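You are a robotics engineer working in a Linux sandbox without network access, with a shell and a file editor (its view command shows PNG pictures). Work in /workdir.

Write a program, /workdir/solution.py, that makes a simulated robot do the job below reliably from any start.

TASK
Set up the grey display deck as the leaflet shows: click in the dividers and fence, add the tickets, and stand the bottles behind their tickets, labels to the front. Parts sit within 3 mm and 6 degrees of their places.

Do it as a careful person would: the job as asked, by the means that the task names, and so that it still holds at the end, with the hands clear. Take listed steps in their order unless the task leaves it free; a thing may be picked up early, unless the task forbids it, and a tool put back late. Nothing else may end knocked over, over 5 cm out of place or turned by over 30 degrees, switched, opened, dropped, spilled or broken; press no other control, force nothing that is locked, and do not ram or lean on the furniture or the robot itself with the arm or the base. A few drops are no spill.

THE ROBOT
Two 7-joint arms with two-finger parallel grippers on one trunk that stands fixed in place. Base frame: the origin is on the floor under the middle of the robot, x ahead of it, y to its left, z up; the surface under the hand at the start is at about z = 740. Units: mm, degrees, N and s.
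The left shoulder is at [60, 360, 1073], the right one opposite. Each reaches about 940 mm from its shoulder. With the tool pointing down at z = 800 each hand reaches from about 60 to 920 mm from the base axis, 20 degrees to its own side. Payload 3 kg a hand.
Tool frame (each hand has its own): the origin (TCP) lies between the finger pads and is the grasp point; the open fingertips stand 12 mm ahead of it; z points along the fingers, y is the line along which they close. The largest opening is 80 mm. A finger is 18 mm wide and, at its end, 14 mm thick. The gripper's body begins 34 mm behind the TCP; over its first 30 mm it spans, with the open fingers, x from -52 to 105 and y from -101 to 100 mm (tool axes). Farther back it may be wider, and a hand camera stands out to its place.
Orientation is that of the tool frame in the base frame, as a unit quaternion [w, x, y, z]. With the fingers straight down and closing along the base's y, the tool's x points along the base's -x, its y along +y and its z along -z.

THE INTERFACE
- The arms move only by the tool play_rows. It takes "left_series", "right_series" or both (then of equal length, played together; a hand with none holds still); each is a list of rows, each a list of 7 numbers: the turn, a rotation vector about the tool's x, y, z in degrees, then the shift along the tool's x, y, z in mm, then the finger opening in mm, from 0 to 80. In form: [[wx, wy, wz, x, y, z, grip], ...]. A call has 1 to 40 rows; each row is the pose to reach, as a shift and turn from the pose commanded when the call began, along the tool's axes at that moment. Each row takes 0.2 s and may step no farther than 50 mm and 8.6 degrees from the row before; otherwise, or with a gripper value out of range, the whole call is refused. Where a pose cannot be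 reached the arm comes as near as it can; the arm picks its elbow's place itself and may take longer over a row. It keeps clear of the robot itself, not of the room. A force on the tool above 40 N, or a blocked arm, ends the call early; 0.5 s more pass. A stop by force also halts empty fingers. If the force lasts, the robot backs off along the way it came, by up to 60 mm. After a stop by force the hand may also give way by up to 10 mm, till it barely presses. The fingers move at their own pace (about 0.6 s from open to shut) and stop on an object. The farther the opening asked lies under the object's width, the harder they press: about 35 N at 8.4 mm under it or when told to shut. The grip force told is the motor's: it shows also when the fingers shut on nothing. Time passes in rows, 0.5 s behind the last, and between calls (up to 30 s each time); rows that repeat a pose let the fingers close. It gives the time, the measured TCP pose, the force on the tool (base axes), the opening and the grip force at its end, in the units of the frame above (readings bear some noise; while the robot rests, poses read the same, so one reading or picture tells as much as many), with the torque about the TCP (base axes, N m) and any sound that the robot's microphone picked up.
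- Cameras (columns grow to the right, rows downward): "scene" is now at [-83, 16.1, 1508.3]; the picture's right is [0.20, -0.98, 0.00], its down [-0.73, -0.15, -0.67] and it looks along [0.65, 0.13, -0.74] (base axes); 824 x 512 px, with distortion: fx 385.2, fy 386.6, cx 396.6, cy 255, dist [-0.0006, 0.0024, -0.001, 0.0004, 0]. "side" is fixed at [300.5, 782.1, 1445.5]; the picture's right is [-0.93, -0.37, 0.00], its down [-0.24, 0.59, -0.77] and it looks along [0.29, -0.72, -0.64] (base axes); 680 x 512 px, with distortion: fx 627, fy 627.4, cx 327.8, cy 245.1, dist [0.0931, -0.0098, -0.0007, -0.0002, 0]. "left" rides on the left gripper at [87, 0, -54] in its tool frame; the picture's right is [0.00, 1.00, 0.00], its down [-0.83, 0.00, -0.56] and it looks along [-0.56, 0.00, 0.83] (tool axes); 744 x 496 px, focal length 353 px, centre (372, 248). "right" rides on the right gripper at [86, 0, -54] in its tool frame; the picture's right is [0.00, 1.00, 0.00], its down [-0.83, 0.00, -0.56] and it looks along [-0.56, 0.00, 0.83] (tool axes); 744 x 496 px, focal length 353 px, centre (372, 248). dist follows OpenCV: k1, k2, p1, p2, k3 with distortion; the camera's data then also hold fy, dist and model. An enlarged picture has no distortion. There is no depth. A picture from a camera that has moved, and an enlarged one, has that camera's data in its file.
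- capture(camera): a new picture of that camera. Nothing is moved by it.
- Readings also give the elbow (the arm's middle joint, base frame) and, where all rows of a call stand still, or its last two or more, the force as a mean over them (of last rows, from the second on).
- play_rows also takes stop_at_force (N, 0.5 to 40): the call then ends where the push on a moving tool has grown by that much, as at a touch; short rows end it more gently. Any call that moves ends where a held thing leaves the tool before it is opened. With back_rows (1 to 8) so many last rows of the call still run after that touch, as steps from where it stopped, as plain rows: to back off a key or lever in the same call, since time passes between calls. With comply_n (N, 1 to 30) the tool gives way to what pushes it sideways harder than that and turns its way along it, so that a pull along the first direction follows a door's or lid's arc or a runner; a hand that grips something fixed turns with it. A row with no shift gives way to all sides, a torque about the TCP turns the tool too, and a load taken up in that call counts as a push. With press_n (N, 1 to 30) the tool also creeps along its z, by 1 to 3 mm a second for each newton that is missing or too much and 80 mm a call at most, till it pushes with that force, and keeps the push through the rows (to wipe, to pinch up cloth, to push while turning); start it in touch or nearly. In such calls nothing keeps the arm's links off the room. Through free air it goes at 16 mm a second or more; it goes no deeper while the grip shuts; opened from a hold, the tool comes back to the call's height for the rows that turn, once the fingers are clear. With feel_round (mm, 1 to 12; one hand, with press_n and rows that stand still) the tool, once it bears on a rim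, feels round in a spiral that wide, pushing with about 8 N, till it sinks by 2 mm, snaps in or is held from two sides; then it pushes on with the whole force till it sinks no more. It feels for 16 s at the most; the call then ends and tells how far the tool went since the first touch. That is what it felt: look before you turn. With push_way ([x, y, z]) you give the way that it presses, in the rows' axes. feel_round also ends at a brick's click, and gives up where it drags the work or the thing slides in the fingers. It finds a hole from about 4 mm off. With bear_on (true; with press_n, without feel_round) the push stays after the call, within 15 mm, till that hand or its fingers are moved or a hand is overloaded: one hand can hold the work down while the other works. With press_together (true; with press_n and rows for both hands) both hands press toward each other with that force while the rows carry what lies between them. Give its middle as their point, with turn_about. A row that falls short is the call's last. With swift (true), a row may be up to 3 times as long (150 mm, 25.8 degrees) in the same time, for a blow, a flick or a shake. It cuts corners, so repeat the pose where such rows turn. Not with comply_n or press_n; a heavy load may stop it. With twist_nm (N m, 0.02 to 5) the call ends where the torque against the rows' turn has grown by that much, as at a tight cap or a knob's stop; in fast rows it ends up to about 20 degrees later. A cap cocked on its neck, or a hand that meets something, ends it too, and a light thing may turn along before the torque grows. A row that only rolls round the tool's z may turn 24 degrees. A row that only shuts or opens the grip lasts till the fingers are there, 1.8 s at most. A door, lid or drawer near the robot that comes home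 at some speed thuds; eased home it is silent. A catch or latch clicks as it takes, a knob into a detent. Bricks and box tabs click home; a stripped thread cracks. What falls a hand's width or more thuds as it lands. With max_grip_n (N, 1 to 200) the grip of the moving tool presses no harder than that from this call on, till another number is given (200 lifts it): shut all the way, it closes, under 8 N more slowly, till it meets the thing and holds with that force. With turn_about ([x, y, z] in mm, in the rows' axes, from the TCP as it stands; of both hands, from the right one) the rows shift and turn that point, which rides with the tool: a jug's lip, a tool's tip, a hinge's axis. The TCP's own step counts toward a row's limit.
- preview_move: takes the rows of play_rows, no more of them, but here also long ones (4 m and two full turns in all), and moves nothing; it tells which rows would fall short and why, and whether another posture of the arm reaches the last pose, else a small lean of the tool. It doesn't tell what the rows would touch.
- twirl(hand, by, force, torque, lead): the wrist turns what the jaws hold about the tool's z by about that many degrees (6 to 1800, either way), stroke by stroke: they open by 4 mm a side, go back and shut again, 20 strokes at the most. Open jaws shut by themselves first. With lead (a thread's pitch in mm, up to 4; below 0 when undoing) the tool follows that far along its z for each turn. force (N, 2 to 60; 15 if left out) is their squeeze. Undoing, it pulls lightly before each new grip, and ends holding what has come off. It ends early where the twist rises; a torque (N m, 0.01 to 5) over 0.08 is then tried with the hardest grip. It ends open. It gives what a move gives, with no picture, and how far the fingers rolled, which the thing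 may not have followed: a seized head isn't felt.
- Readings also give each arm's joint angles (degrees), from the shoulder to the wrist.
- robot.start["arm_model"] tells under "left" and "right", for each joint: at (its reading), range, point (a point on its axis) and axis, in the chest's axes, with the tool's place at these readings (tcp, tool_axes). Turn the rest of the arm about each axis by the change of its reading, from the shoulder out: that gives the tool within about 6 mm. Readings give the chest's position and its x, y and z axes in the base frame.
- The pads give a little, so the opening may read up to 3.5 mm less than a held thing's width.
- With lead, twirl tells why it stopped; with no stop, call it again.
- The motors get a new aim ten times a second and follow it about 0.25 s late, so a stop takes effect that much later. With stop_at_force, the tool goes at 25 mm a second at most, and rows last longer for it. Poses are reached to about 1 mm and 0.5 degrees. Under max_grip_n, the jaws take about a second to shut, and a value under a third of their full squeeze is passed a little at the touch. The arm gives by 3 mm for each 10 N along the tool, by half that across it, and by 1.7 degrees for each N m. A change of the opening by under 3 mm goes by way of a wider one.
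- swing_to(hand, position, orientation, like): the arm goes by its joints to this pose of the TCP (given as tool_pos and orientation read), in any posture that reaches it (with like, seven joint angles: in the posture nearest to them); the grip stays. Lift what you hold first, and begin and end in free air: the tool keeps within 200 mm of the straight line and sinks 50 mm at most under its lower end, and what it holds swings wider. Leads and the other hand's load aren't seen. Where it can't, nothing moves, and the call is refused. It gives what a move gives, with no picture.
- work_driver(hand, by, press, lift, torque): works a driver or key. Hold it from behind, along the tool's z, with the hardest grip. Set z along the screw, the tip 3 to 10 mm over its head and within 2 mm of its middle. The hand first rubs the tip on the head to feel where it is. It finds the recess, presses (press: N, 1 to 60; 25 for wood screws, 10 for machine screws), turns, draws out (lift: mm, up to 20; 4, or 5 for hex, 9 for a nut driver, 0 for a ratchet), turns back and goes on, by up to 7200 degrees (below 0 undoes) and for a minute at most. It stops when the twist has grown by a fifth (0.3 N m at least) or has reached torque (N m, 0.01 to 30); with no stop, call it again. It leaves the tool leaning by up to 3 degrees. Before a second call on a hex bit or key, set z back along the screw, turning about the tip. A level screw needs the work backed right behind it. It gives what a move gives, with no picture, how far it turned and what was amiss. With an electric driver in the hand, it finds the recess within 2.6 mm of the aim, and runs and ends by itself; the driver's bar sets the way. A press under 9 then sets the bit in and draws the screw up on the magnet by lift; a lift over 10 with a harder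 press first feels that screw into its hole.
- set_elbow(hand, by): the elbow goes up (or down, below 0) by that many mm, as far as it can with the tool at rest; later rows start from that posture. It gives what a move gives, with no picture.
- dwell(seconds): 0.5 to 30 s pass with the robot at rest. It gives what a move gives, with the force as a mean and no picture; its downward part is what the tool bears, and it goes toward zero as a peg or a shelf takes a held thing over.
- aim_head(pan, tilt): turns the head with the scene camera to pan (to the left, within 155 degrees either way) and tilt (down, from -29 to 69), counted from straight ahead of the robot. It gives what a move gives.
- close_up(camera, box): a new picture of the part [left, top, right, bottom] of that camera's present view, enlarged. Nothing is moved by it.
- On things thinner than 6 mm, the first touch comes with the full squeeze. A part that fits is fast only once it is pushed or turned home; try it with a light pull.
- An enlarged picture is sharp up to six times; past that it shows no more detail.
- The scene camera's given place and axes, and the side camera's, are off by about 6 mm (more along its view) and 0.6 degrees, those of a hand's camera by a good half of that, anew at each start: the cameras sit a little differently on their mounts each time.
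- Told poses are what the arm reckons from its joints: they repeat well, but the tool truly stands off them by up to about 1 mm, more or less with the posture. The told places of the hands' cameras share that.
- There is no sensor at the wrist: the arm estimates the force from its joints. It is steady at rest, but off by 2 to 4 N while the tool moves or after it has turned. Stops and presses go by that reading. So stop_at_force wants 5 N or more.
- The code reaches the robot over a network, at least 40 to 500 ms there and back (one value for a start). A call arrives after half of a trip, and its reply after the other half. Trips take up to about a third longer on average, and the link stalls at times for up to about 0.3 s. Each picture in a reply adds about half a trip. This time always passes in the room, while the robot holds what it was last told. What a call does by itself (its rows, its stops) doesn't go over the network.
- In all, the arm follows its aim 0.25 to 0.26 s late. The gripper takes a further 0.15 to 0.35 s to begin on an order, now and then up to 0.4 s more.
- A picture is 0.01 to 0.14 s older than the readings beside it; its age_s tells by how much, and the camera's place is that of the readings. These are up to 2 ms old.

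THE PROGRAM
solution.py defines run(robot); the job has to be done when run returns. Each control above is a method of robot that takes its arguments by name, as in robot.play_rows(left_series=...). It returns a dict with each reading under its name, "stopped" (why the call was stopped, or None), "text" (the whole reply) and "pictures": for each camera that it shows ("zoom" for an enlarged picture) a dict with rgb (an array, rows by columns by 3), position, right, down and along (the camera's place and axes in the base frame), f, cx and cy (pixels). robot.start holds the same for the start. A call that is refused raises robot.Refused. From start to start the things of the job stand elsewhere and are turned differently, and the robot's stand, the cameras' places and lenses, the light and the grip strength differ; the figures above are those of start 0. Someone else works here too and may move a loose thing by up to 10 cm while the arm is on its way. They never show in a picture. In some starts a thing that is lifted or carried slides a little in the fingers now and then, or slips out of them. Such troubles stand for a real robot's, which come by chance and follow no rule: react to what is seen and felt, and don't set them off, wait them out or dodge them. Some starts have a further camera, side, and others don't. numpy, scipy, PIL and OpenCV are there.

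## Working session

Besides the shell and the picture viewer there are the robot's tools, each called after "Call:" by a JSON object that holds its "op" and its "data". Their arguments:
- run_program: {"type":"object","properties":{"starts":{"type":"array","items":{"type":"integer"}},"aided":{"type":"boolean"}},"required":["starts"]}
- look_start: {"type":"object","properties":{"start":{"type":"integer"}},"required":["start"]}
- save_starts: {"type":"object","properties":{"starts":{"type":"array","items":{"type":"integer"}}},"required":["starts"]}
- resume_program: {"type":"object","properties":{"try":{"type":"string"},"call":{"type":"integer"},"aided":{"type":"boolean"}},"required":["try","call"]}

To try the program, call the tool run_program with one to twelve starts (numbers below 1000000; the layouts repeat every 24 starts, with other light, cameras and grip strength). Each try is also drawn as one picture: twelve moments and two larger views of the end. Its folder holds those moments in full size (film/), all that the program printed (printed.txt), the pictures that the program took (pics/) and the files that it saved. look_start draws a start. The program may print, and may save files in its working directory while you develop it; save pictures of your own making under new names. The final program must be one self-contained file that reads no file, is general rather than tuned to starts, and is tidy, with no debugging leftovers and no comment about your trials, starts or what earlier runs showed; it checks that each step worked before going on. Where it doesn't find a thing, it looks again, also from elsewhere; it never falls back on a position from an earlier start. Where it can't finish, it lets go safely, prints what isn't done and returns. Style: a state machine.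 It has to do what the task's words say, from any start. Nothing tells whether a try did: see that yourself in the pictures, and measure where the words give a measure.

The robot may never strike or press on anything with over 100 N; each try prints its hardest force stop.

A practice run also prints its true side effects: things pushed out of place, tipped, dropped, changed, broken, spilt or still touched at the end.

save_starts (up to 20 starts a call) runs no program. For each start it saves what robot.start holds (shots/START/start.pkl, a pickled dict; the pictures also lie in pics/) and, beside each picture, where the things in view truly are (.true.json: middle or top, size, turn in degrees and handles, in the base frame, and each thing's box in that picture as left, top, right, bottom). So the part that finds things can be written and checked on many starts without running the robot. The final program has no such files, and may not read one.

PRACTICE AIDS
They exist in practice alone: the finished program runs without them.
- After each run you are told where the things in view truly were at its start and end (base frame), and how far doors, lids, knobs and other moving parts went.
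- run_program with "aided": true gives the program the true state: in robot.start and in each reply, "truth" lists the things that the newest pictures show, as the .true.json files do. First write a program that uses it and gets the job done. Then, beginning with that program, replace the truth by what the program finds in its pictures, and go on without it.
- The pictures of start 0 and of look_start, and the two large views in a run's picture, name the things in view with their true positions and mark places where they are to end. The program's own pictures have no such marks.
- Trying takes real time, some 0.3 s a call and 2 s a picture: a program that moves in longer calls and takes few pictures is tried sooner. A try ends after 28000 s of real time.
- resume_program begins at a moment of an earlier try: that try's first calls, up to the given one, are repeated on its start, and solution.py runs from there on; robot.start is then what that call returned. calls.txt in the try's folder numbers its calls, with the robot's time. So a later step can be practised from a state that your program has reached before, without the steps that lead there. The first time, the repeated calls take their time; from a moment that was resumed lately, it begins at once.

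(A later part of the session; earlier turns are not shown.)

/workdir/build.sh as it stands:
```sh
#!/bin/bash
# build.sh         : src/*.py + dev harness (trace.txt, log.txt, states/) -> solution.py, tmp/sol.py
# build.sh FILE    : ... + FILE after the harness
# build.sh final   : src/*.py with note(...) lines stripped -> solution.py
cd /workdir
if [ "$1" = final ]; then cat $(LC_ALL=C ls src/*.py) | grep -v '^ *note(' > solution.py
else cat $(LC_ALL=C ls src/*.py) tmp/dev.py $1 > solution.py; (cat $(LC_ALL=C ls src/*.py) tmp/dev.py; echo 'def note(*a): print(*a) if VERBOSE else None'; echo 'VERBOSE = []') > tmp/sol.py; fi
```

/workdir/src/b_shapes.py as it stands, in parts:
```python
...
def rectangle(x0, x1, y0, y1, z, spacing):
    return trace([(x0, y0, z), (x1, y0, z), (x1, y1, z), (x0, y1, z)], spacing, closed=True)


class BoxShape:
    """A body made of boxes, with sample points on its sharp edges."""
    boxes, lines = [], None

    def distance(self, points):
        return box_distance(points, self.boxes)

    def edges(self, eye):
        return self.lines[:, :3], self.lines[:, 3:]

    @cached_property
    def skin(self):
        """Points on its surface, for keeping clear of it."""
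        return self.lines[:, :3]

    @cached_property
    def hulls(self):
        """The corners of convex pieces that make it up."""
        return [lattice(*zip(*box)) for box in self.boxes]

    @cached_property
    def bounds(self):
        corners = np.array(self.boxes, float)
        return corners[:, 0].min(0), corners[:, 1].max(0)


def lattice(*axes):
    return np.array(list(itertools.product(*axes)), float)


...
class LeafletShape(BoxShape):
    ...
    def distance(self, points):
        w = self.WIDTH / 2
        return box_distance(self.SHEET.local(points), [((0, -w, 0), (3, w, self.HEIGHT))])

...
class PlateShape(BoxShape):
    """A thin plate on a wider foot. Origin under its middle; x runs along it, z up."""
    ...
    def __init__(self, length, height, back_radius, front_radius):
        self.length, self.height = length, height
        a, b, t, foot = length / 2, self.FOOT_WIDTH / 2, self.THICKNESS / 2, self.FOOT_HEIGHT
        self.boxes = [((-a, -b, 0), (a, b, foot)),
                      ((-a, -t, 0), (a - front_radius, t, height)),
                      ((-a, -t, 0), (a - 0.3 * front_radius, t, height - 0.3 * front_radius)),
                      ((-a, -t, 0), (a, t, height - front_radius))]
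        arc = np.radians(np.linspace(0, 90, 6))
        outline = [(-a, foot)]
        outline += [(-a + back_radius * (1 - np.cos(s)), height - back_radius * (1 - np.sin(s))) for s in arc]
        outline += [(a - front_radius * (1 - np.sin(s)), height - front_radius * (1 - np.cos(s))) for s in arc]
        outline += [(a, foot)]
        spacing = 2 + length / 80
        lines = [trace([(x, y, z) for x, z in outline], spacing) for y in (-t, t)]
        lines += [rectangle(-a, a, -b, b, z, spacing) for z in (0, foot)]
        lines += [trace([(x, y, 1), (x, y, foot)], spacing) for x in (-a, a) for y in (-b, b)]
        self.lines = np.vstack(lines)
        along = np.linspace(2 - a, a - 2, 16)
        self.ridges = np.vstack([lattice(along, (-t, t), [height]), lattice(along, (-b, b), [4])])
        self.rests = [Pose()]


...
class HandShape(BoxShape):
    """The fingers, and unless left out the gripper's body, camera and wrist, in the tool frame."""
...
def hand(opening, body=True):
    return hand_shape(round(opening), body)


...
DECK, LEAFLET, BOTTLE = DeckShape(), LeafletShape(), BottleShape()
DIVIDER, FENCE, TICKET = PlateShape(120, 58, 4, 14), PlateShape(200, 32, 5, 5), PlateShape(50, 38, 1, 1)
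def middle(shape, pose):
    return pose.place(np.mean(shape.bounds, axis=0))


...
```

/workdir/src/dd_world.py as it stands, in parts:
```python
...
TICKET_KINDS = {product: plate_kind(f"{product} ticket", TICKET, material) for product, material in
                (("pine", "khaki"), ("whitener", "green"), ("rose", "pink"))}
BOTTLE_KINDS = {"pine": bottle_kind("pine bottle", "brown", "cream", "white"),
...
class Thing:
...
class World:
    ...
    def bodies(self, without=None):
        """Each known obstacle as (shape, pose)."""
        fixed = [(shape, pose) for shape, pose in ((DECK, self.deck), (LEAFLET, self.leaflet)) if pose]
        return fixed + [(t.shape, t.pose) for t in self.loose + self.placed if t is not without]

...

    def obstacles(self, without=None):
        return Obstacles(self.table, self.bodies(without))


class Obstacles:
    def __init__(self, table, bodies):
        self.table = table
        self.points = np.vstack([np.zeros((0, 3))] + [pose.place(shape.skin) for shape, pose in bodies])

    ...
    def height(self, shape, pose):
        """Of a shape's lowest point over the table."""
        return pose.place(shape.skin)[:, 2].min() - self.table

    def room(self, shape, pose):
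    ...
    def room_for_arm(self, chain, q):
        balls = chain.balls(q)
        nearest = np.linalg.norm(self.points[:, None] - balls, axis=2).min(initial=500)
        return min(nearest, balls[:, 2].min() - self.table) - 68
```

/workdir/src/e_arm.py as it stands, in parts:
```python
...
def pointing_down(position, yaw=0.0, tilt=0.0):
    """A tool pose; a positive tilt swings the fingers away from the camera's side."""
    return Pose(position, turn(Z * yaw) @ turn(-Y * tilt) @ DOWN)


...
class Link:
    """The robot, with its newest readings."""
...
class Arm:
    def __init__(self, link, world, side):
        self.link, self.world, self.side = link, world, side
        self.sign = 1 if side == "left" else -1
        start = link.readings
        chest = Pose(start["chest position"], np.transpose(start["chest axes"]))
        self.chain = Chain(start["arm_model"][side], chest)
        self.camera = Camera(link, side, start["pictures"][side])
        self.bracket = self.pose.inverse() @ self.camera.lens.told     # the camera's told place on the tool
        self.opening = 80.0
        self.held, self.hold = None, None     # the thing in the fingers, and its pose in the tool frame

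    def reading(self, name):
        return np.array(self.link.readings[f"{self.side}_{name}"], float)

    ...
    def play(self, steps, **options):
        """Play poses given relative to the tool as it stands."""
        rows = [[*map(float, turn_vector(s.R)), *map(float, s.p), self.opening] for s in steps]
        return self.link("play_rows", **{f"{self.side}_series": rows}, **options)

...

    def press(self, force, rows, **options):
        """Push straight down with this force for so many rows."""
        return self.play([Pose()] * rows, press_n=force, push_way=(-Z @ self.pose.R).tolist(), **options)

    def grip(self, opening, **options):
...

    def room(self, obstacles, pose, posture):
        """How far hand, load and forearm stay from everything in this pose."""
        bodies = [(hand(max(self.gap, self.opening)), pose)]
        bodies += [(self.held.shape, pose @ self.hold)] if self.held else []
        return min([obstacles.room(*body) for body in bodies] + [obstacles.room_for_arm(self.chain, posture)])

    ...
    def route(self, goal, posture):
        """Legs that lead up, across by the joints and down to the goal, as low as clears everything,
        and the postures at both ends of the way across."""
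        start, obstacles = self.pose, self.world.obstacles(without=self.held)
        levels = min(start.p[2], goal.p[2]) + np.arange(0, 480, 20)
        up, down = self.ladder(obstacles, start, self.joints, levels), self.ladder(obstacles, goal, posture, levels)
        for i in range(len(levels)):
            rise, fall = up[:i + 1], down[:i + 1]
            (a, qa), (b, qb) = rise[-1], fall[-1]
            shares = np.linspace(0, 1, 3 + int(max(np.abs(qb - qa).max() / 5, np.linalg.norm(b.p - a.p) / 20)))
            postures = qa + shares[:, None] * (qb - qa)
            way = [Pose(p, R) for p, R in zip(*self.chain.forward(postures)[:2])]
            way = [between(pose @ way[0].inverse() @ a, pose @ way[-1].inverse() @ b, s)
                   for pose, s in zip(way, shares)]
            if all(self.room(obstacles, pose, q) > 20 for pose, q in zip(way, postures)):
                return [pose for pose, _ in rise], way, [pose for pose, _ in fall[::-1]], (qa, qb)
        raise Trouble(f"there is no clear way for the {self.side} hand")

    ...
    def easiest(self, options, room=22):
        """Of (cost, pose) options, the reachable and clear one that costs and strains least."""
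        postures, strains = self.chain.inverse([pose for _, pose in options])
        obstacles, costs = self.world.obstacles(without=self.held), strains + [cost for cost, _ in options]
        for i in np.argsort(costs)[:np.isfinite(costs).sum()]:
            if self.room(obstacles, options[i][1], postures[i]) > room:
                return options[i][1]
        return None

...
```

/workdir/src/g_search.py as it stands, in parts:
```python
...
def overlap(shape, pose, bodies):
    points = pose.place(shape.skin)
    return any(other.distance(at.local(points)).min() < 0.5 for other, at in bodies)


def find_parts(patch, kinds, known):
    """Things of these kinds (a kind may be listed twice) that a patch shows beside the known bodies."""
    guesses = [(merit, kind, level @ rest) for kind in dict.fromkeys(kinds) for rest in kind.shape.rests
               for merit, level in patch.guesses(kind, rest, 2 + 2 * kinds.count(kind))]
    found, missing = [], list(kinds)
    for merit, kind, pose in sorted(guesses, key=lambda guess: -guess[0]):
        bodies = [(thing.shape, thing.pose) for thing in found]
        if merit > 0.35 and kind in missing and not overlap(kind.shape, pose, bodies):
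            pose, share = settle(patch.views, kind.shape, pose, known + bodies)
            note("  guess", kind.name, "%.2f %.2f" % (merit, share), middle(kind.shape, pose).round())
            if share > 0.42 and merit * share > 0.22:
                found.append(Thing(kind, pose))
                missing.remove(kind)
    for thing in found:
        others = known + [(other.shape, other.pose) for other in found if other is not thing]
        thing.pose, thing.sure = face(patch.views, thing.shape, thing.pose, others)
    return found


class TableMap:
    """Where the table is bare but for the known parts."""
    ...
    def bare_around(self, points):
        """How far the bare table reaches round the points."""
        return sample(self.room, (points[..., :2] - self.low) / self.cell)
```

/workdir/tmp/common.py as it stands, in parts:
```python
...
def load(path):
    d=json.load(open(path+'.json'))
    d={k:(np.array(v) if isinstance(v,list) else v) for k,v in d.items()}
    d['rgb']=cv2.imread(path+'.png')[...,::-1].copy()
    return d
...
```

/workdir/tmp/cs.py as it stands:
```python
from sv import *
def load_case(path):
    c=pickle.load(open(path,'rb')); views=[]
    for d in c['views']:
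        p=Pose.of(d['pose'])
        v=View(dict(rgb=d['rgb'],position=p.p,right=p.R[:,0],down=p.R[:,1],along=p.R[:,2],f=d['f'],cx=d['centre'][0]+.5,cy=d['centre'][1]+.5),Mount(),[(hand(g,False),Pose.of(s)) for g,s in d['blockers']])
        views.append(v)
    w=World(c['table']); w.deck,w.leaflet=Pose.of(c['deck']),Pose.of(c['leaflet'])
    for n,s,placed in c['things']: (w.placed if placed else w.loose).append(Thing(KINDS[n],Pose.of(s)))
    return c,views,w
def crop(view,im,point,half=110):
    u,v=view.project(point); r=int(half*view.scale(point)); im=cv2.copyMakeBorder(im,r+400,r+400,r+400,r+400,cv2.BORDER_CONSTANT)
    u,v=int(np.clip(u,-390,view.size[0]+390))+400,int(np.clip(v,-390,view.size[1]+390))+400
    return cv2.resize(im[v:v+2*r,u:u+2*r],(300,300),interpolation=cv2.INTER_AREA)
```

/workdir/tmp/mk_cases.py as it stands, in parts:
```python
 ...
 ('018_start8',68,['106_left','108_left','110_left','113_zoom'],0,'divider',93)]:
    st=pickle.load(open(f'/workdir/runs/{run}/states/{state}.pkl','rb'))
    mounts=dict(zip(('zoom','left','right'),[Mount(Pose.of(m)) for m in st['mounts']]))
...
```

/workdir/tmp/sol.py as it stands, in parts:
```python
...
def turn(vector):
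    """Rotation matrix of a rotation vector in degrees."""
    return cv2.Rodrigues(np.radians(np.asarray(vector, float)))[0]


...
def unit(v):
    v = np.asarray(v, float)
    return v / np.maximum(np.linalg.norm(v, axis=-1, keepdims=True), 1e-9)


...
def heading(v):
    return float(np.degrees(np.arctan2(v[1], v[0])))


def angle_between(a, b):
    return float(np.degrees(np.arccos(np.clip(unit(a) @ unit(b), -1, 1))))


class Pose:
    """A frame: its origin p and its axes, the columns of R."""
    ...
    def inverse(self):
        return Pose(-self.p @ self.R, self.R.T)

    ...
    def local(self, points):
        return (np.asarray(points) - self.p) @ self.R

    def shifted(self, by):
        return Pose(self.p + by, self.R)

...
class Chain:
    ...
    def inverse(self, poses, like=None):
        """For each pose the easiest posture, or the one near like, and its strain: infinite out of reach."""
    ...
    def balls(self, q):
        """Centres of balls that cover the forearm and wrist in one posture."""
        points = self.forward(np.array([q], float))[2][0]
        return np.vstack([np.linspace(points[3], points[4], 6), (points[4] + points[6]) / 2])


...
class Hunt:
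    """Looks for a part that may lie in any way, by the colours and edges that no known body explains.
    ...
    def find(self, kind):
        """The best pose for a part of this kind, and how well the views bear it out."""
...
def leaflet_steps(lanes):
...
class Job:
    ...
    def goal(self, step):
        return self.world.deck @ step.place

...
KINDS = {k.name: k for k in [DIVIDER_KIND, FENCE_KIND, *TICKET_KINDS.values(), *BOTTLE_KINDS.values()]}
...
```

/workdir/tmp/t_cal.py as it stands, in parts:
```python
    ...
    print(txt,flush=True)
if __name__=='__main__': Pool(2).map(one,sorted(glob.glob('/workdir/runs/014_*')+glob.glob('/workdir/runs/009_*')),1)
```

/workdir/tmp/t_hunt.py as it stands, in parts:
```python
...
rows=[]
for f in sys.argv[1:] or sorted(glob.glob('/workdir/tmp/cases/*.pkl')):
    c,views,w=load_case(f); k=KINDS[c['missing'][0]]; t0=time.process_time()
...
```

View /workdir/tmp/m1.png

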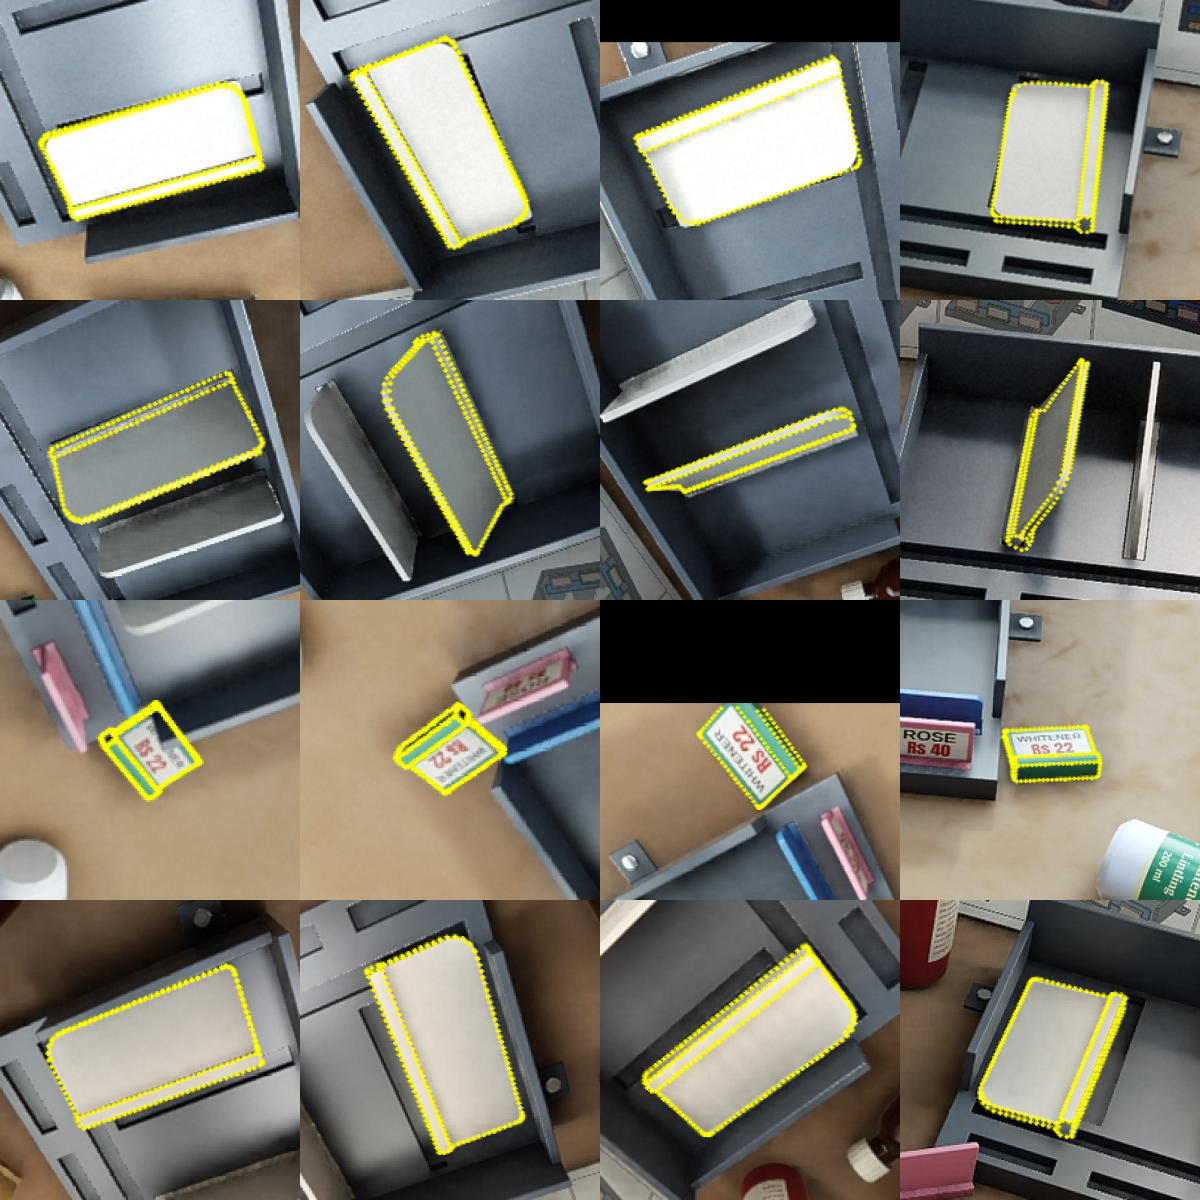

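```bash
cd /workdir && python3 - <<'E'
def sub(path,old,new,count=1):
    s=open(path).read(); assert old in s,(path,old); open(path,'w').write(s.replace(old,new,count))
b='src/b_shapes.py'
sub(b,'''        self.rests = [Pose()]
''','''        slope = np.degrees(np.arctan2(b - t, height - foot))
        self.rests = [Pose()]     # standing, and lying on either face
        for side in (1, -1):
            R = turn(X * side * (90 + slope))
            self.rests.append(Pose(-R @ (0, -side * b, foot), R))
''')
sub(b,'''    @cached_property
    def skin(self):
        return np.vstack(self.hulls)
''','''    @cached_property
    def skin(self):
        rings = [rectangle(low[0], high[0], low[1], high[1], z, 12)[:, :3]
                 for low, high in self.boxes for z in (low[2], high[2])]
        return np.vstack(self.hulls + rings)
''')
w='src/dd_world.py'
sub(w,'''    def obstacles(self, without=None):
        return Obstacles(self.table, self.bodies(without))


class Obstacles:
    def __init__(self, table, bodies):
        self.table = table
''','''    def obstacles(self, without=None, more=()):
        return Obstacles(self.table, self.deck, [*self.bodies(without), *more])

    def at_rest(self, shape, pose):
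        """The pose made exact if the shape nearly stands or lies on the table, the deck's floor or in a slot."""
        centre = middle(shape, pose)
        if shape is BOTTLE and pose.lean > 45:
            pose = pose @ Pose(R=turn(Z * heading(pose.R[2])))
        for rest, level in itertools.product(shape.rests, self.deck.p[2] - (DECK.HEIGHT, 0, PlateShape.FOOT_HEIGHT)):
            up, height = pose.R @ rest.R[2], level + middle(shape, rest)[2]
            if angle_between(up, Z) < 6 and abs(height - centre[2]) < 3.5:
                R = turn(unit(np.cross(up, Z)) * angle_between(up, Z)) @ pose.R
                return Pose((*centre[:2], height) - middle(shape, Pose(R=R)), R)
        return pose


class Obstacles:
    def __init__(self, table, deck, bodies):
        self.table, self.deck = table, deck
''')
sub(w,'''        """Of a shape's lowest point over the table."""
        return pose.place(shape.skin)[:, 2].min() - self.table
''','''        """Of a shape over the table or the deck."""
        points = pose.place(shape.skin)
        heights = points[:, 2] - self.table
        low = points[heights < DECK.HEIGHT + 40]
        return DECK.distance(self.deck.local(low)).min(initial=heights.min()) if self.deck else heights.min()
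''')
sub('src/g_search.py','''for kind in dict.fromkeys(kinds) for rest in kind.shape.rests
''','''for kind in dict.fromkeys(kinds)
               for rest in kind.shape.rests[:2 if kind.shape is BOTTLE else 1]
''')
e='src/e_arm.py'
sub(e,'''        self.opening = 80.0
''','''        self.opening, self.other = 80.0, None
''')
sub(e,'''    def room(self, obstacles, pose, posture):''','''    def obstacles(self):
        return self.world.obstacles(without=self.held, more=[(hand(self.other.gap), self.other.pose)])

    def room(self, obstacles, pose, posture):''')
sub(e,"start, obstacles = self.pose, self.world.obstacles(without=self.held)","start, obstacles = self.pose, self.obstacles()")
sub(e,"obstacles, costs = self.world.obstacles(without=self.held), strains","obstacles, costs = self.obstacles(), strains")
sub(e,'''    def press(self, force, rows, **options):
        """Push straight down with this force for so many rows."""
        return self.play([Pose()] * rows, press_n=force, push_way=(-Z @ self.pose.R).tolist(), **options)
''','''    def press(self, force, rows, way=-Z, **options):
        """Push with this force for so many rows, straight down unless told another way."""
        return self.play([Pose()] * rows, press_n=force, push_way=(way @ self.pose.R).tolist(), **options)

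    def touch(self, limit):
        """Feel forward along the fingers, for about so many mm at most; tells whether they rest on something."""
        start = self.pose
        for _ in range(5):
            self.press(6, 4, start.R[:, 2])
            if self.reading("force") @ start.R[:, 2] < -4:
                return True
            if start.local(self.pose.p)[2] > limit:
                break
        return False
''')
E
cat > src/i_plan.py <<'E'
# ----------------------------------------------------------------------------
# Choosing hand, grasp and way
# ----------------------------------------------------------------------------

@dataclass(eq=False)
class Grasp:
    pose: Pose       # of the tool in the part's frame, once the pads have squared the part
    width: float     # of the part between the pads
    slack: float     # the fingers come and go this much wider
    cost: float
    onward: bool     # it can take a standing part into the deck, or stand a lying one up
    skew: float = 0.0        # the hand comes turned by this much about a plate's length
    by_touch: bool = False   # a fingertip has to rest on the part first

    @cached_property
    def entry(self):
        """The tool's pose as the fingers begin to close."""
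        tips = self.pose.place(Z * HandShape.TIP * self.by_touch)
        R = turn(X * self.skew) @ self.pose.R
        return Pose(tips - R[:, 2] * HandShape.TIP * self.by_touch, R)

    @property
    def opening(self):
        return self.width + self.slack


def spaced(shape, margin):
    """Places along a plate, from its middle to so near its ends."""
    end = shape.length / 2 - margin
    return [sign * x for x in [x for x in (0, 15, 30, 58) if x < end - 7] + [end] for sign in ((1, -1) if x else (1,))]


def face_grasps(shape):
    """A standing plate by its faces, at its top edge."""
    offsets = [x for x in spaced(shape, 0) if abs(x) < shape.length / 2 - 15]
    return [Grasp(pointing_down((x, 0, shape.height - depth), yaw, tilt), shape.THICKNESS, 14,
                  abs(x) / 20 + abs(tilt) / 12 + (8 - depth) / 8, True)
            for x, depth, yaw, tilt in itertools.product(offsets, (8, 3), (0, 180), (0, 10, -10, 20, -20))]


def wide_face_grasps(shape, tilts, skews):
    """The same with room for error, for a plate that leans or that the other hand holds."""
    return [Grasp(pointing_down((x, 0, shape.height - depth), yaw, tilt), shape.THICKNESS, 16 + abs(skew) / 3,
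                  abs(x) / 40 + abs(tilt) / 20 + abs(skew) / 15 + (7 - depth) / 8, True, skew)
            for x, depth, yaw, tilt, skew in itertools.product(spaced(shape, 11), (7, 1), (0, 180), tilts, skews)]


def ridge_grasps(shape, pose):
    """A lying plate by the ridge that its foot makes."""
    side, grasps = np.sign(pose.R[2, 1]), []
    for x, end, skew, slack in itertools.product(spaced(shape, 7), (1, -1), (0, 4, 8), (12, 6, 2)):
        place = (x, side * (shape.THICKNESS / 2 + HandShape.TIP), shape.FOOT_HEIGHT / 2)
        axes = np.column_stack([end * X, side * end * Z * -1, -side * Y])
        axes[:, 1] = np.cross(axes[:, 2], axes[:, 0])
        grasps.append(Grasp(Pose(place, axes), shape.FOOT_HEIGHT, slack, abs(x) / 80 + abs(skew - 4) / 16 + 6 / slack,
                            False, -side * skew, True))
    return grasps


def cap_grasps():
    """From above; for the deck, the camera must be on the label's side."""
    return [Grasp(pointing_down((0, 0, 137), 180 + yaw, tilt), 2 * BOTTLE.CAP_RADIUS, 14,
                  min(abs(yaw), 60) / 30 + abs(tilt) / 10, abs(yaw) <= 40 and tilt >= 0)
            for yaw in range(-180, 180, 20) for tilt in (0, 8, 16, 24, -12, -24)]


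def side_grasps(pose):
    """Across a lying bottle's body, or else its cap; to stand it up, the camera must be on the cap's side."""
    up, grasps = heading(pose.R[2]), []
    for (height, radius, cost), roll, pitch, end in itertools.product(
            ((68, BOTTLE.RADIUS, 0), (134, BOTTLE.CAP_RADIUS, 8)), (0, 8, -8, 15, -15, 20, -20), (0, 10, 20), (1, -1)):
        out = turn(Z * (up + roll)) @ turn(-Y * pitch)
        axes = out @ np.column_stack([end * Z, end * Y, -X])
        grasps.append(Grasp(Pose(Z * height + (3 + abs(roll) / 5) * out[:, 0], axes), 2 * radius, 10,
                            cost + abs(roll) / 8 + abs(pitch - 13) / 20, end > 0))
    return grasps


def standing_grasps(shape):
    return cap_grasps() if shape is BOTTLE else face_grasps(shape)


def hands_apart(first, second):
    """How far two hands stay from each other in these grasps of one part."""
    between_tools = first.pose.inverse() @ second.pose
    return hand(first.opening).distance(between_tools.place(hand(second.opening).skin)).min()


@dataclass(eq=False)
class Move:
    """One hand takes a thing and brings it to the target, where it sets it down or the relay's hand takes over."""
    cost: float
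    thing: Thing
    arm: Arm
    grasp: Grasp
    target: Pose = None
    relay: "Move" = None
    nudges: int = 0


def cheapest(moves):
    return min((move for move in moves if move), key=lambda move: move.cost, default=None)


class Planner:
    """Finds the next move that brings one thing nearer to its goal."""
    DETOUR = 4.0     # the cost of setting a thing down on the way

    def __init__(self, world, arms, thing, goal):
        self.world, self.arms, self.thing, self.goal = world, arms, thing, goal
        self.obstacles = world.obstacles(without=thing)
        grasps = [grasp for grasp in standing_grasps(thing.shape) if grasp.onward]
        self.lasts = self.holds(goal, grasps)
        self.blocked = not self.lasts or self.obstacles_at_goal()
        self.lasts = self.lasts or [Move(0, thing, arm, grasps[0]) for arm in arms]

    def obstacles_at_goal(self):
        others = [(thing.shape, thing.pose) for thing in self.world.loose if thing is not self.thing]
        return any(overlap(self.thing.shape, self.goal.shifted(Z * rise), others) for rise in (0, 10, 30))

    def tightness(self, arm, grasp, tool, posture):
        """The cost of how near the hand comes to other things at a grasp and on its way in."""
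        shape = hand(grasp.opening)
        room = min(self.obstacles.room(shape, tool @ Pose(-Z * back)) for back in (0, 12, 30))
        if room < (1.0 if grasp.by_touch else 2.5) or self.obstacles.room_for_arm(arm.chain, posture) < 8:
            return np.inf
        body = tool.place(shape.skin[shape.skin[:, 2] < -34 + 1e-6])
        unknown = (body[:, 2] < self.world.table + 45) & (self.world.map.bare_around(body) == 0)
        return 4 * np.exp(-room / 4) + 1.5 * unknown.any()

    def holds(self, pose, grasps):
        """The moves that can take the thing at this pose, cheapest first."""
        moves = []
        for arm in self.arms if grasps else ():
            tools = [pose @ grasp.entry for grasp in grasps]
            postures, strains = arm.chain.inverse(tools)
            strains = (strains + arm.chain.inverse([tool.shifted(Z * 70) for tool in tools], postures)[1]) / 2
            moves += [Move(grasp.cost + strain + self.tightness(arm, grasp, tool, posture), self.thing, arm, grasp)
                      for grasp, tool, posture, strain in zip(grasps, tools, postures, strains) if strain < np.inf]
        return sorted((move for move in moves if move.cost < np.inf), key=lambda move: move.cost)

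    def best_few(self, moves, count):
        return [move for arm in self.arms for move in [m for m in moves if m.arm is arm][:count]]

    def spots(self):
        """A few free places on the table, each with its cost."""
        shape = self.thing.shape
        reach = np.ptp(shape.bounds, axis=0)[:2].max() / 2
        reach = 50 if shape is BOTTLE and self.thing.pose.lean > 45 else min(reach, 60)
        grid = self.world.deck.place(lattice(np.arange(-260, 200, 15), np.arange(-400, 400, 15), [-DECK.HEIGHT]))
        bare = self.world.map.bare_around(grid)
        free = cKDTree(self.obstacles.points[:, :2]).query(grid[:, :2])[0]
        way = sum(np.linalg.norm(grid - end.p, axis=1) for end in (self.thing.pose, self.goal))
        costs = way / 400 + 2 * np.exp((reach - np.minimum(bare, free)) / 50)
        costs[(bare < reach + 20) | (free < reach + 25) | (DECK.distance(self.world.deck.local(grid)) < 20)] = np.inf
        spots = []
        while len(spots) < 5 and costs.min() < np.inf:
            spots.append((costs.min(), grid[costs.argmin()]))
            costs[np.linalg.norm(grid - spots[-1][1], axis=1) < 70] = np.inf
        return spots

    def via(self, firsts, seconds=None, rest=Pose()):
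        """The best of the first moves, to a spot on the table from which a second one can go on."""
        shape = self.thing.shape
        stages = [(cost, Pose.level(*spot, yaw) @ rest) for cost, spot in self.spots() for yaw in range(0, 360, 24)]
        stages = [(cost, stage) for cost, stage in stages if self.obstacles.distance(shape, stage) > 15
                  and self.world.map.bare_around(stage.place(shape.skin)).min() > 10]
        firsts, seconds = self.best_few(firsts, 3), self.best_few(seconds or self.lasts, 3)
        if not (stages and firsts):
            return None
        reach = {move: move.arm.chain.inverse([stage @ move.grasp.pose for _, stage in stages])
                 for move in firsts + seconds}

        @cache
        def tightness(move, i):
            return self.tightness(move.arm, move.grasp, stages[i][1] @ move.grasp.pose, reach[move][0][i])
        options = [(cost + a.cost + b.cost + reach[a][1][i] + reach[b][1][i] + (a.arm is not b.arm), a, b, i)
                   for a in firsts for b in seconds for i, (cost, _) in enumerate(stages)]
        best = Move(np.inf, self.thing, None, None)
        for cost, a, b, i in sorted(options, key=lambda option: option[0]):
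            if cost >= best.cost:
                break
            cost += tightness(a, i) + tightness(b, i)
            if cost < best.cost:
                best = Move(cost, self.thing, a.arm, a.grasp, stages[i][1])
        return best if best.arm else None

    def via_lying(self, firsts, grasps):
        """Lay the thing down where it is easy to take by one of these grasps."""
        shape, pose = self.thing.shape, self.thing.pose
        rest = Pose(R=pose.R)
        if shape is BOTTLE:
            rest = shape.rests[1] @ Pose(R=turn(-Z * heading(pose.R[2])))
        else:
            rest = shape.rests[1 if pose.R[2, 1] > 0 else 2]
        return self.via(firsts, [Move(self.DETOUR, self.thing, arm, grasp) for arm in self.arms for grasp in grasps], rest)

    def meeting(self, first, second):
        """Where in the air one hand can best pass the plate to the other: the cost and the plate's pose."""
        shape, side = self.thing.shape, np.sign(first.grasp.pose.p[1])
        turns = [turn(Z * yaw) @ turn(X * side * roll) for yaw in range(0, 360, 30) for roll in (35, 50)]
        turns = [R for R in turns if R[1] @ (side * Y - Z) * first.arm.sign > 0.5]
        poses = [Pose((x, y, self.world.table + height) - middle(shape, Pose(R=R)), R) for R in turns
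                 for x, y, height in lattice((440, 540), (-90, 0, 90), (140, 190))]
        tools = [[pose @ move.grasp.pose for pose in poses] for move in (first, second)]
        reach = [move.arm.chain.inverse(these) for move, these in zip((first, second), tools)]
        costs = reach[0][1] + reach[1][1] + [(pose.p[2] - self.world.table) / 60 for pose in poses]
        for i in np.argsort(costs)[:np.isfinite(costs).sum()]:
            arms = [move.arm.chain.balls(postures[i]) for move, (postures, _) in zip((first, second), reach)]
            rooms = [min(self.obstacles.room(hand(move.grasp.opening), these[i]),
                         self.obstacles.room_for_arm(move.arm.chain, postures[i]))
                     for move, these, (postures, _) in zip((first, second), tools, reach)]
            if min(rooms) > 24 and np.linalg.norm(arms[0][:, None] - arms[1], axis=2).min() > 190:
                return costs[i], poses[i]
        return np.inf, None

    def by_relay(self, firsts):
        """The hand that lifts a lying plate cannot stand it up: the other one takes it over and does."""
        takes, pairs = wide_face_grasps(self.thing.shape, (0, 20, -20, 35), (0,)), []
        for first in self.best_few(firsts, 24):
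            for take in takes:
                apart = hands_apart(first.grasp, take) if take.pose.p[2] < self.thing.shape.height - 4 else 0
                if apart > 8:
                    pairs.append((first.cost + take.cost + 4 * np.exp(-apart / 10), first, take))
        options, kinds = [], set()
        for cost, first, take in sorted(pairs, key=lambda pair: pair[0]):
            kind = (first.arm, first.grasp.pose.R[0, 0] > 0, take.pose.R[0, 0] > 0)
            if kind not in kinds and len(options) < 3:
                kinds.add(kind)
                second = Move(0, self.thing, first.arm.other, take)
                extra, pose = self.meeting(first, second)
                second = pose and self.via([second])
                if second:
                    options.append(Move(cost + extra + second.cost, self.thing, first.arm, first.grasp, pose, second))
        return cheapest(options)

    def next_move(self, straight=True):
        """The move to make now, straight to the goal only if that is allowed; None if there is no way."""
        shape, pose = self.thing.shape, self.thing.pose
        if shape is BOTTLE and pose.lean > 45:
            grasps = side_grasps(pose)
            firsts = self.holds(pose, grasps)
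            easiest = min((grasp for grasp in grasps if grasp.onward), key=lambda grasp: grasp.cost)
            return self.via([move for move in firsts if move.grasp.onward]) or self.via_lying(firsts, [easiest])
        if shape is not BOTTLE and pose.lean > 1:
            skews = [sign * skew for skew in (0, 14, 28, 42) for sign in [np.sign(-pose.R[2, 1])] if skew < pose.lean + 7]
            move = pose.lean < 75 and self.via(self.holds(pose, wide_face_grasps(shape, (0, 15, -15), skews)))
            if move or pose.lean < 60:
                return move
            grasps = ridge_grasps(shape, pose)
            firsts = self.holds(pose, grasps)
            return self.by_relay(firsts) or self.via_lying(firsts, [grasp for grasp in grasps if grasp.slack > 8][-2:])
        ends = {(move.arm, move.grasp): move.cost - move.grasp.cost for move in self.lasts if straight and not self.blocked}
        direct = cheapest(Move(m.cost + ends[m.arm, m.grasp], self.thing, m.arm, m.grasp, self.goal)
                          for m in self.holds(pose, list(dict.fromkeys(grasp for _, grasp in ends)))
                          if (m.arm, m.grasp) in ends)
        if direct and direct.cost < self.DETOUR + 3:
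            return direct
        staged = self.via(self.holds(pose, standing_grasps(shape)))
        return direct if direct and (not staged or direct.cost < staged.cost + self.DETOUR - 2) else staged


E
./build.sh; cat > tmp/t_rec.py <<'E'
from cs import *
import time,types
class Rob:
    start=pickle.load(open('/workdir/shots/0/start.pkl','rb'))
def setup(f):
    c,views,w=load_case(f); k=KINDS[c['missing'][0]]
    link=Link(Rob); arms=[Arm(link,w,s) for s in('left','right')]; arms[0].other,arms[1].other=arms[::-1]
    run=f.split('/cases/')[0] if '/runs/' in f else '/workdir/runs/'+os.path.basename(f)[:-4]
    st=pickle.load(open(sorted(glob.glob(run+'/states/*'))[0],'rb'))
    w.map=TableMap.__new__(TableMap); w.map.__dict__.update(st['map'])
    return c,views,w,k,arms
def show(m):
    if not m: return 'NONE'
    t=m.thing.pose@m.grasp.entry
    s=f"{m.arm.side} cost {m.cost:.1f} g{m.grasp.pose.p} skew {m.grasp.skew} slack {m.grasp.slack:.0f} tilt {180-t.lean:.0f} -> {m.target.p.round()} yaw {m.target.yaw:.0f} lean {m.target.lean:.0f}"
    if m.relay:
        s+=f"\n      relay apart {hands_apart(m.grasp,m.relay.grasp):.0f} g{m.relay.grasp.pose.p} tilt {180-m.relay.grasp.pose.lean:.0f} -> {m.relay.target.p.round()}"
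        for x in (m,m.relay):
            tool=m.target@x.grasp.pose; q,st=x.arm.chain.inverse([tool]); s+=f"\n      {x.arm.side} z{tool.R[:,2]} x{tool.R[:,0]} q{q[0].round()} {st}"
    return s
if __name__=='__main__':
  for f in sys.argv[1:] or sorted(glob.glob('/workdir/tmp/cases/*.pkl')):
    c,views,w,k,arms=setup(f)
    pose=Hunt(views,w.bodies(),c['centre']-(170,170,0),c['centre']+(170,170,110)).find(k)[0][2]
    t=Thing(k,w.at_rest(k.shape,pose)); w.loose.append(t)
    step=[s for s in leaflet_steps(['pine','whitener','rose']) if s.kind is k and not any(np.linalg.norm(p.pose.p-(w.deck@s.place).p)<5 for p in w.placed)][0]
    t0=time.process_time(); m=Planner(w,arms,t,w.deck@step.place).next_move()
    print(f[-22:],k.name,middle(k.shape,t.pose),'%.1f'%t.pose.lean,'%.1fs'%(time.process_time()-t0)); print('  ',show(m))
E
cd tmp; python3 t_rec.py
```

```text
p/cases/014_start3.pkl divider [743.07  91.15 762.2 ] 94.6 1.0s
   NONE
p/cases/016_start4.pkl divider [704.73  71.25 780.1 ] 26.3 4.4s
   left cost 6.5 g[ 0.  0. 51.] skew 28.0 slack 25 tilt 4 -> [ 479. -290.  740.] yaw 96 lean 0
p/cases/018_start5.pkl whitener ticket [679.06 -44.08 744.49] 97.6 4.6s
   right cost 9.0 g[ 18. -14.   4.] skew 4.0 slack 12 tilt 4 -> [496. 126. 747.] yaw -168 lean 98
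p/cases/018_start8.pkl divider [736.75 120.72 762.81] 94.6 5.7s
   left cost 10.7 g[53. 14.  4.] skew -4.0 slack 12 tilt 1 -> [548. 104. 857.] yaw -30 lean 35
      relay apart 22 g[-15.   0.  51.] tilt 0 -> [483. 175. 740.]
      left z[-0.41 -0.71 -0.57] x[-0.87  0.5   0.  ] q[  1.  38.  14. 103.  47.  69. -46.] [0.68]
      right z[ 0.29  0.5  -0.82] x[-0.87  0.5   0.  ] q[ 19.  27.  30. 126.  31.  -5.  40.] [0.98]
```

```bash
cd /workdir/tmp && cat > t_x.py <<'E'
from t_rec import *
pose=TICKET.rests[1]
for f in [g for g in ridge_grasps(TICKET,pose) if g.skew==0 and g.slack==6 and g.pose.p[0]>10]:
    print('first',f.pose.p,f.pose.R[:,0])
    for t in wide_face_grasps(TICKET,(0,20,-20,35,-35,-45),(0,)):
        if t.pose.p[2]<33 and t.pose.p[0]<0: print('   ',t.pose.p,t.pose.R[:,0],t.pose.R[:,2],'%.1f %.1f'%(hands_apart(f,t),hands_apart(t,f)), '%.1f'%(t.pose.place(hand(20).skin)[:,2].min()))
E
python3 t_x.py
```

```text
first [18. 14.  4.] [1. 0. 0.]
    [-14.   0.  31.] [-1.  0.  0.] [ 0.  0. -1.] -14.0 -14.0 19.0
    [-14.   0.  31.] [-0.94  0.   -0.34] [ 0.34  0.   -0.94] -1.0 0.6 16.6
    [-14.   0.  31.] [-0.94  0.    0.34] [-0.34  0.   -0.94] -21.8 -22.4 16.6
    [-14.   0.  31.] [-0.82  0.   -0.57] [ 0.57  0.   -0.82] 7.7 7.8 4.4
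    [-14.   0.  31.] [-0.82  0.    0.57] [-0.57  0.   -0.82] -21.4 -20.9 16.0
    [-14.   0.  31.] [-0.71  0.    0.71] [-0.71  0.   -0.71] -19.1 -22.2 16.2
    [-14.   0.  31.] [ 1. -0.  0.] [ 0.  0. -1.] -14.0 -14.0 19.0
    [-14.   0.  31.] [ 0.94 -0.   -0.34] [-0.34  0.   -0.94] -21.8 -22.4 16.6
    [-14.   0.  31.] [ 0.94 -0.    0.34] [ 0.34 -0.   -0.94] -1.0 0.6 16.6
    [-14.   0.  31.] [ 0.82 -0.   -0.57] [-0.57  0.   -0.82] -21.4 -20.9 4.4
    [-14.   0.  31.] [ 0.82 -0.    0.57] [ 0.57 -0.   -0.82] 7.7 7.8 16.0
    [-14.   0.  31.] [ 0.71 -0.    0.71] [ 0.71 -0.   -0.71] 7.2 7.5 16.2
first [18. 14.  4.] [-1. -0. -0.]
    [-14.   0.  31.] [-1.  0.  0.] [ 0.  0. -1.] -14.0 -14.0 19.0
    [-14.   0.  31.] [-0.94  0.   -0.34] [ 0.34  0.   -0.94] -1.0 0.6 16.6
    [-14.   0.  31.] [-0.94  0.    0.34] [-0.34  0.   -0.94] -21.8 -22.4 16.6
    [-14.   0.  31.] [-0.82  0.   -0.57] [ 0.57  0.   -0.82] 7.7 7.8 4.4
    [-14.   0.  31.] [-0.82  0.    0.57] [-0.57  0.   -0.82] -21.4 -20.9 16.0
    [-14.   0.  31.] [-0.71  0.    0.71] [-0.71  0.   -0.71] -19.1 -22.2 16.2
    [-14.   0.  31.] [ 1. -0.  0.] [ 0.  0. -1.] -14.0 -14.0 19.0
    [-14.   0.  31.] [ 0.94 -0.   -0.34] [-0.34  0.   -0.94] -21.8 -22.4 16.6
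    [-14.   0.  31.] [ 0.94 -0.    0.34] [ 0.34 -0.   -0.94] -1.0 0.6 16.6
    [-14.   0.  31.] [ 0.82 -0.   -0.57] [-0.57  0.   -0.82] -21.4 -20.9 4.4
    [-14.   0.  31.] [ 0.82 -0.    0.57] [ 0.57 -0.   -0.82] 7.7 7.8 16.0
    [-14.   0.  31.] [ 0.71 -0.    0.71] [ 0.71 -0.   -0.71] 7.2 7.5 16.2
```

```bash
cd /workdir && ls runs/018_start5/film | head -20; python3 - <<'E'
import cv2,numpy as np
a=cv2.imread('/workdir/runs/018_start8/pics/146_zoom.png'); b=cv2.imread('/workdir/runs/018_start8/pics/095_zoom.png'); c=cv2.imread('/workdir/runs/018_start8/pics/083_zoom.png'); d=cv2.imread('/workdir/runs/018_start8/pics/108_left.png')[300:496,250:500]
d=cv2.resize(d,(824,646),interpolation=cv2.INTER_CUBIC)[-511:]
f=lambda i:cv2.resize(i,(824,511))
cv2.imwrite('/workdir/tmp/m1.png',np.vstack([np.hstack([f(a),f(b)]),np.hstack([f(c),f(d)])]))
E
```

```text
00_0s.png
01_36s.png
02_75s.png
03_114s.png
04_163s.png
05_231s.png
06_324s.png
07_453s.png
08_623s.png
09_728s.png
10_850s.png
11_942s.png
```

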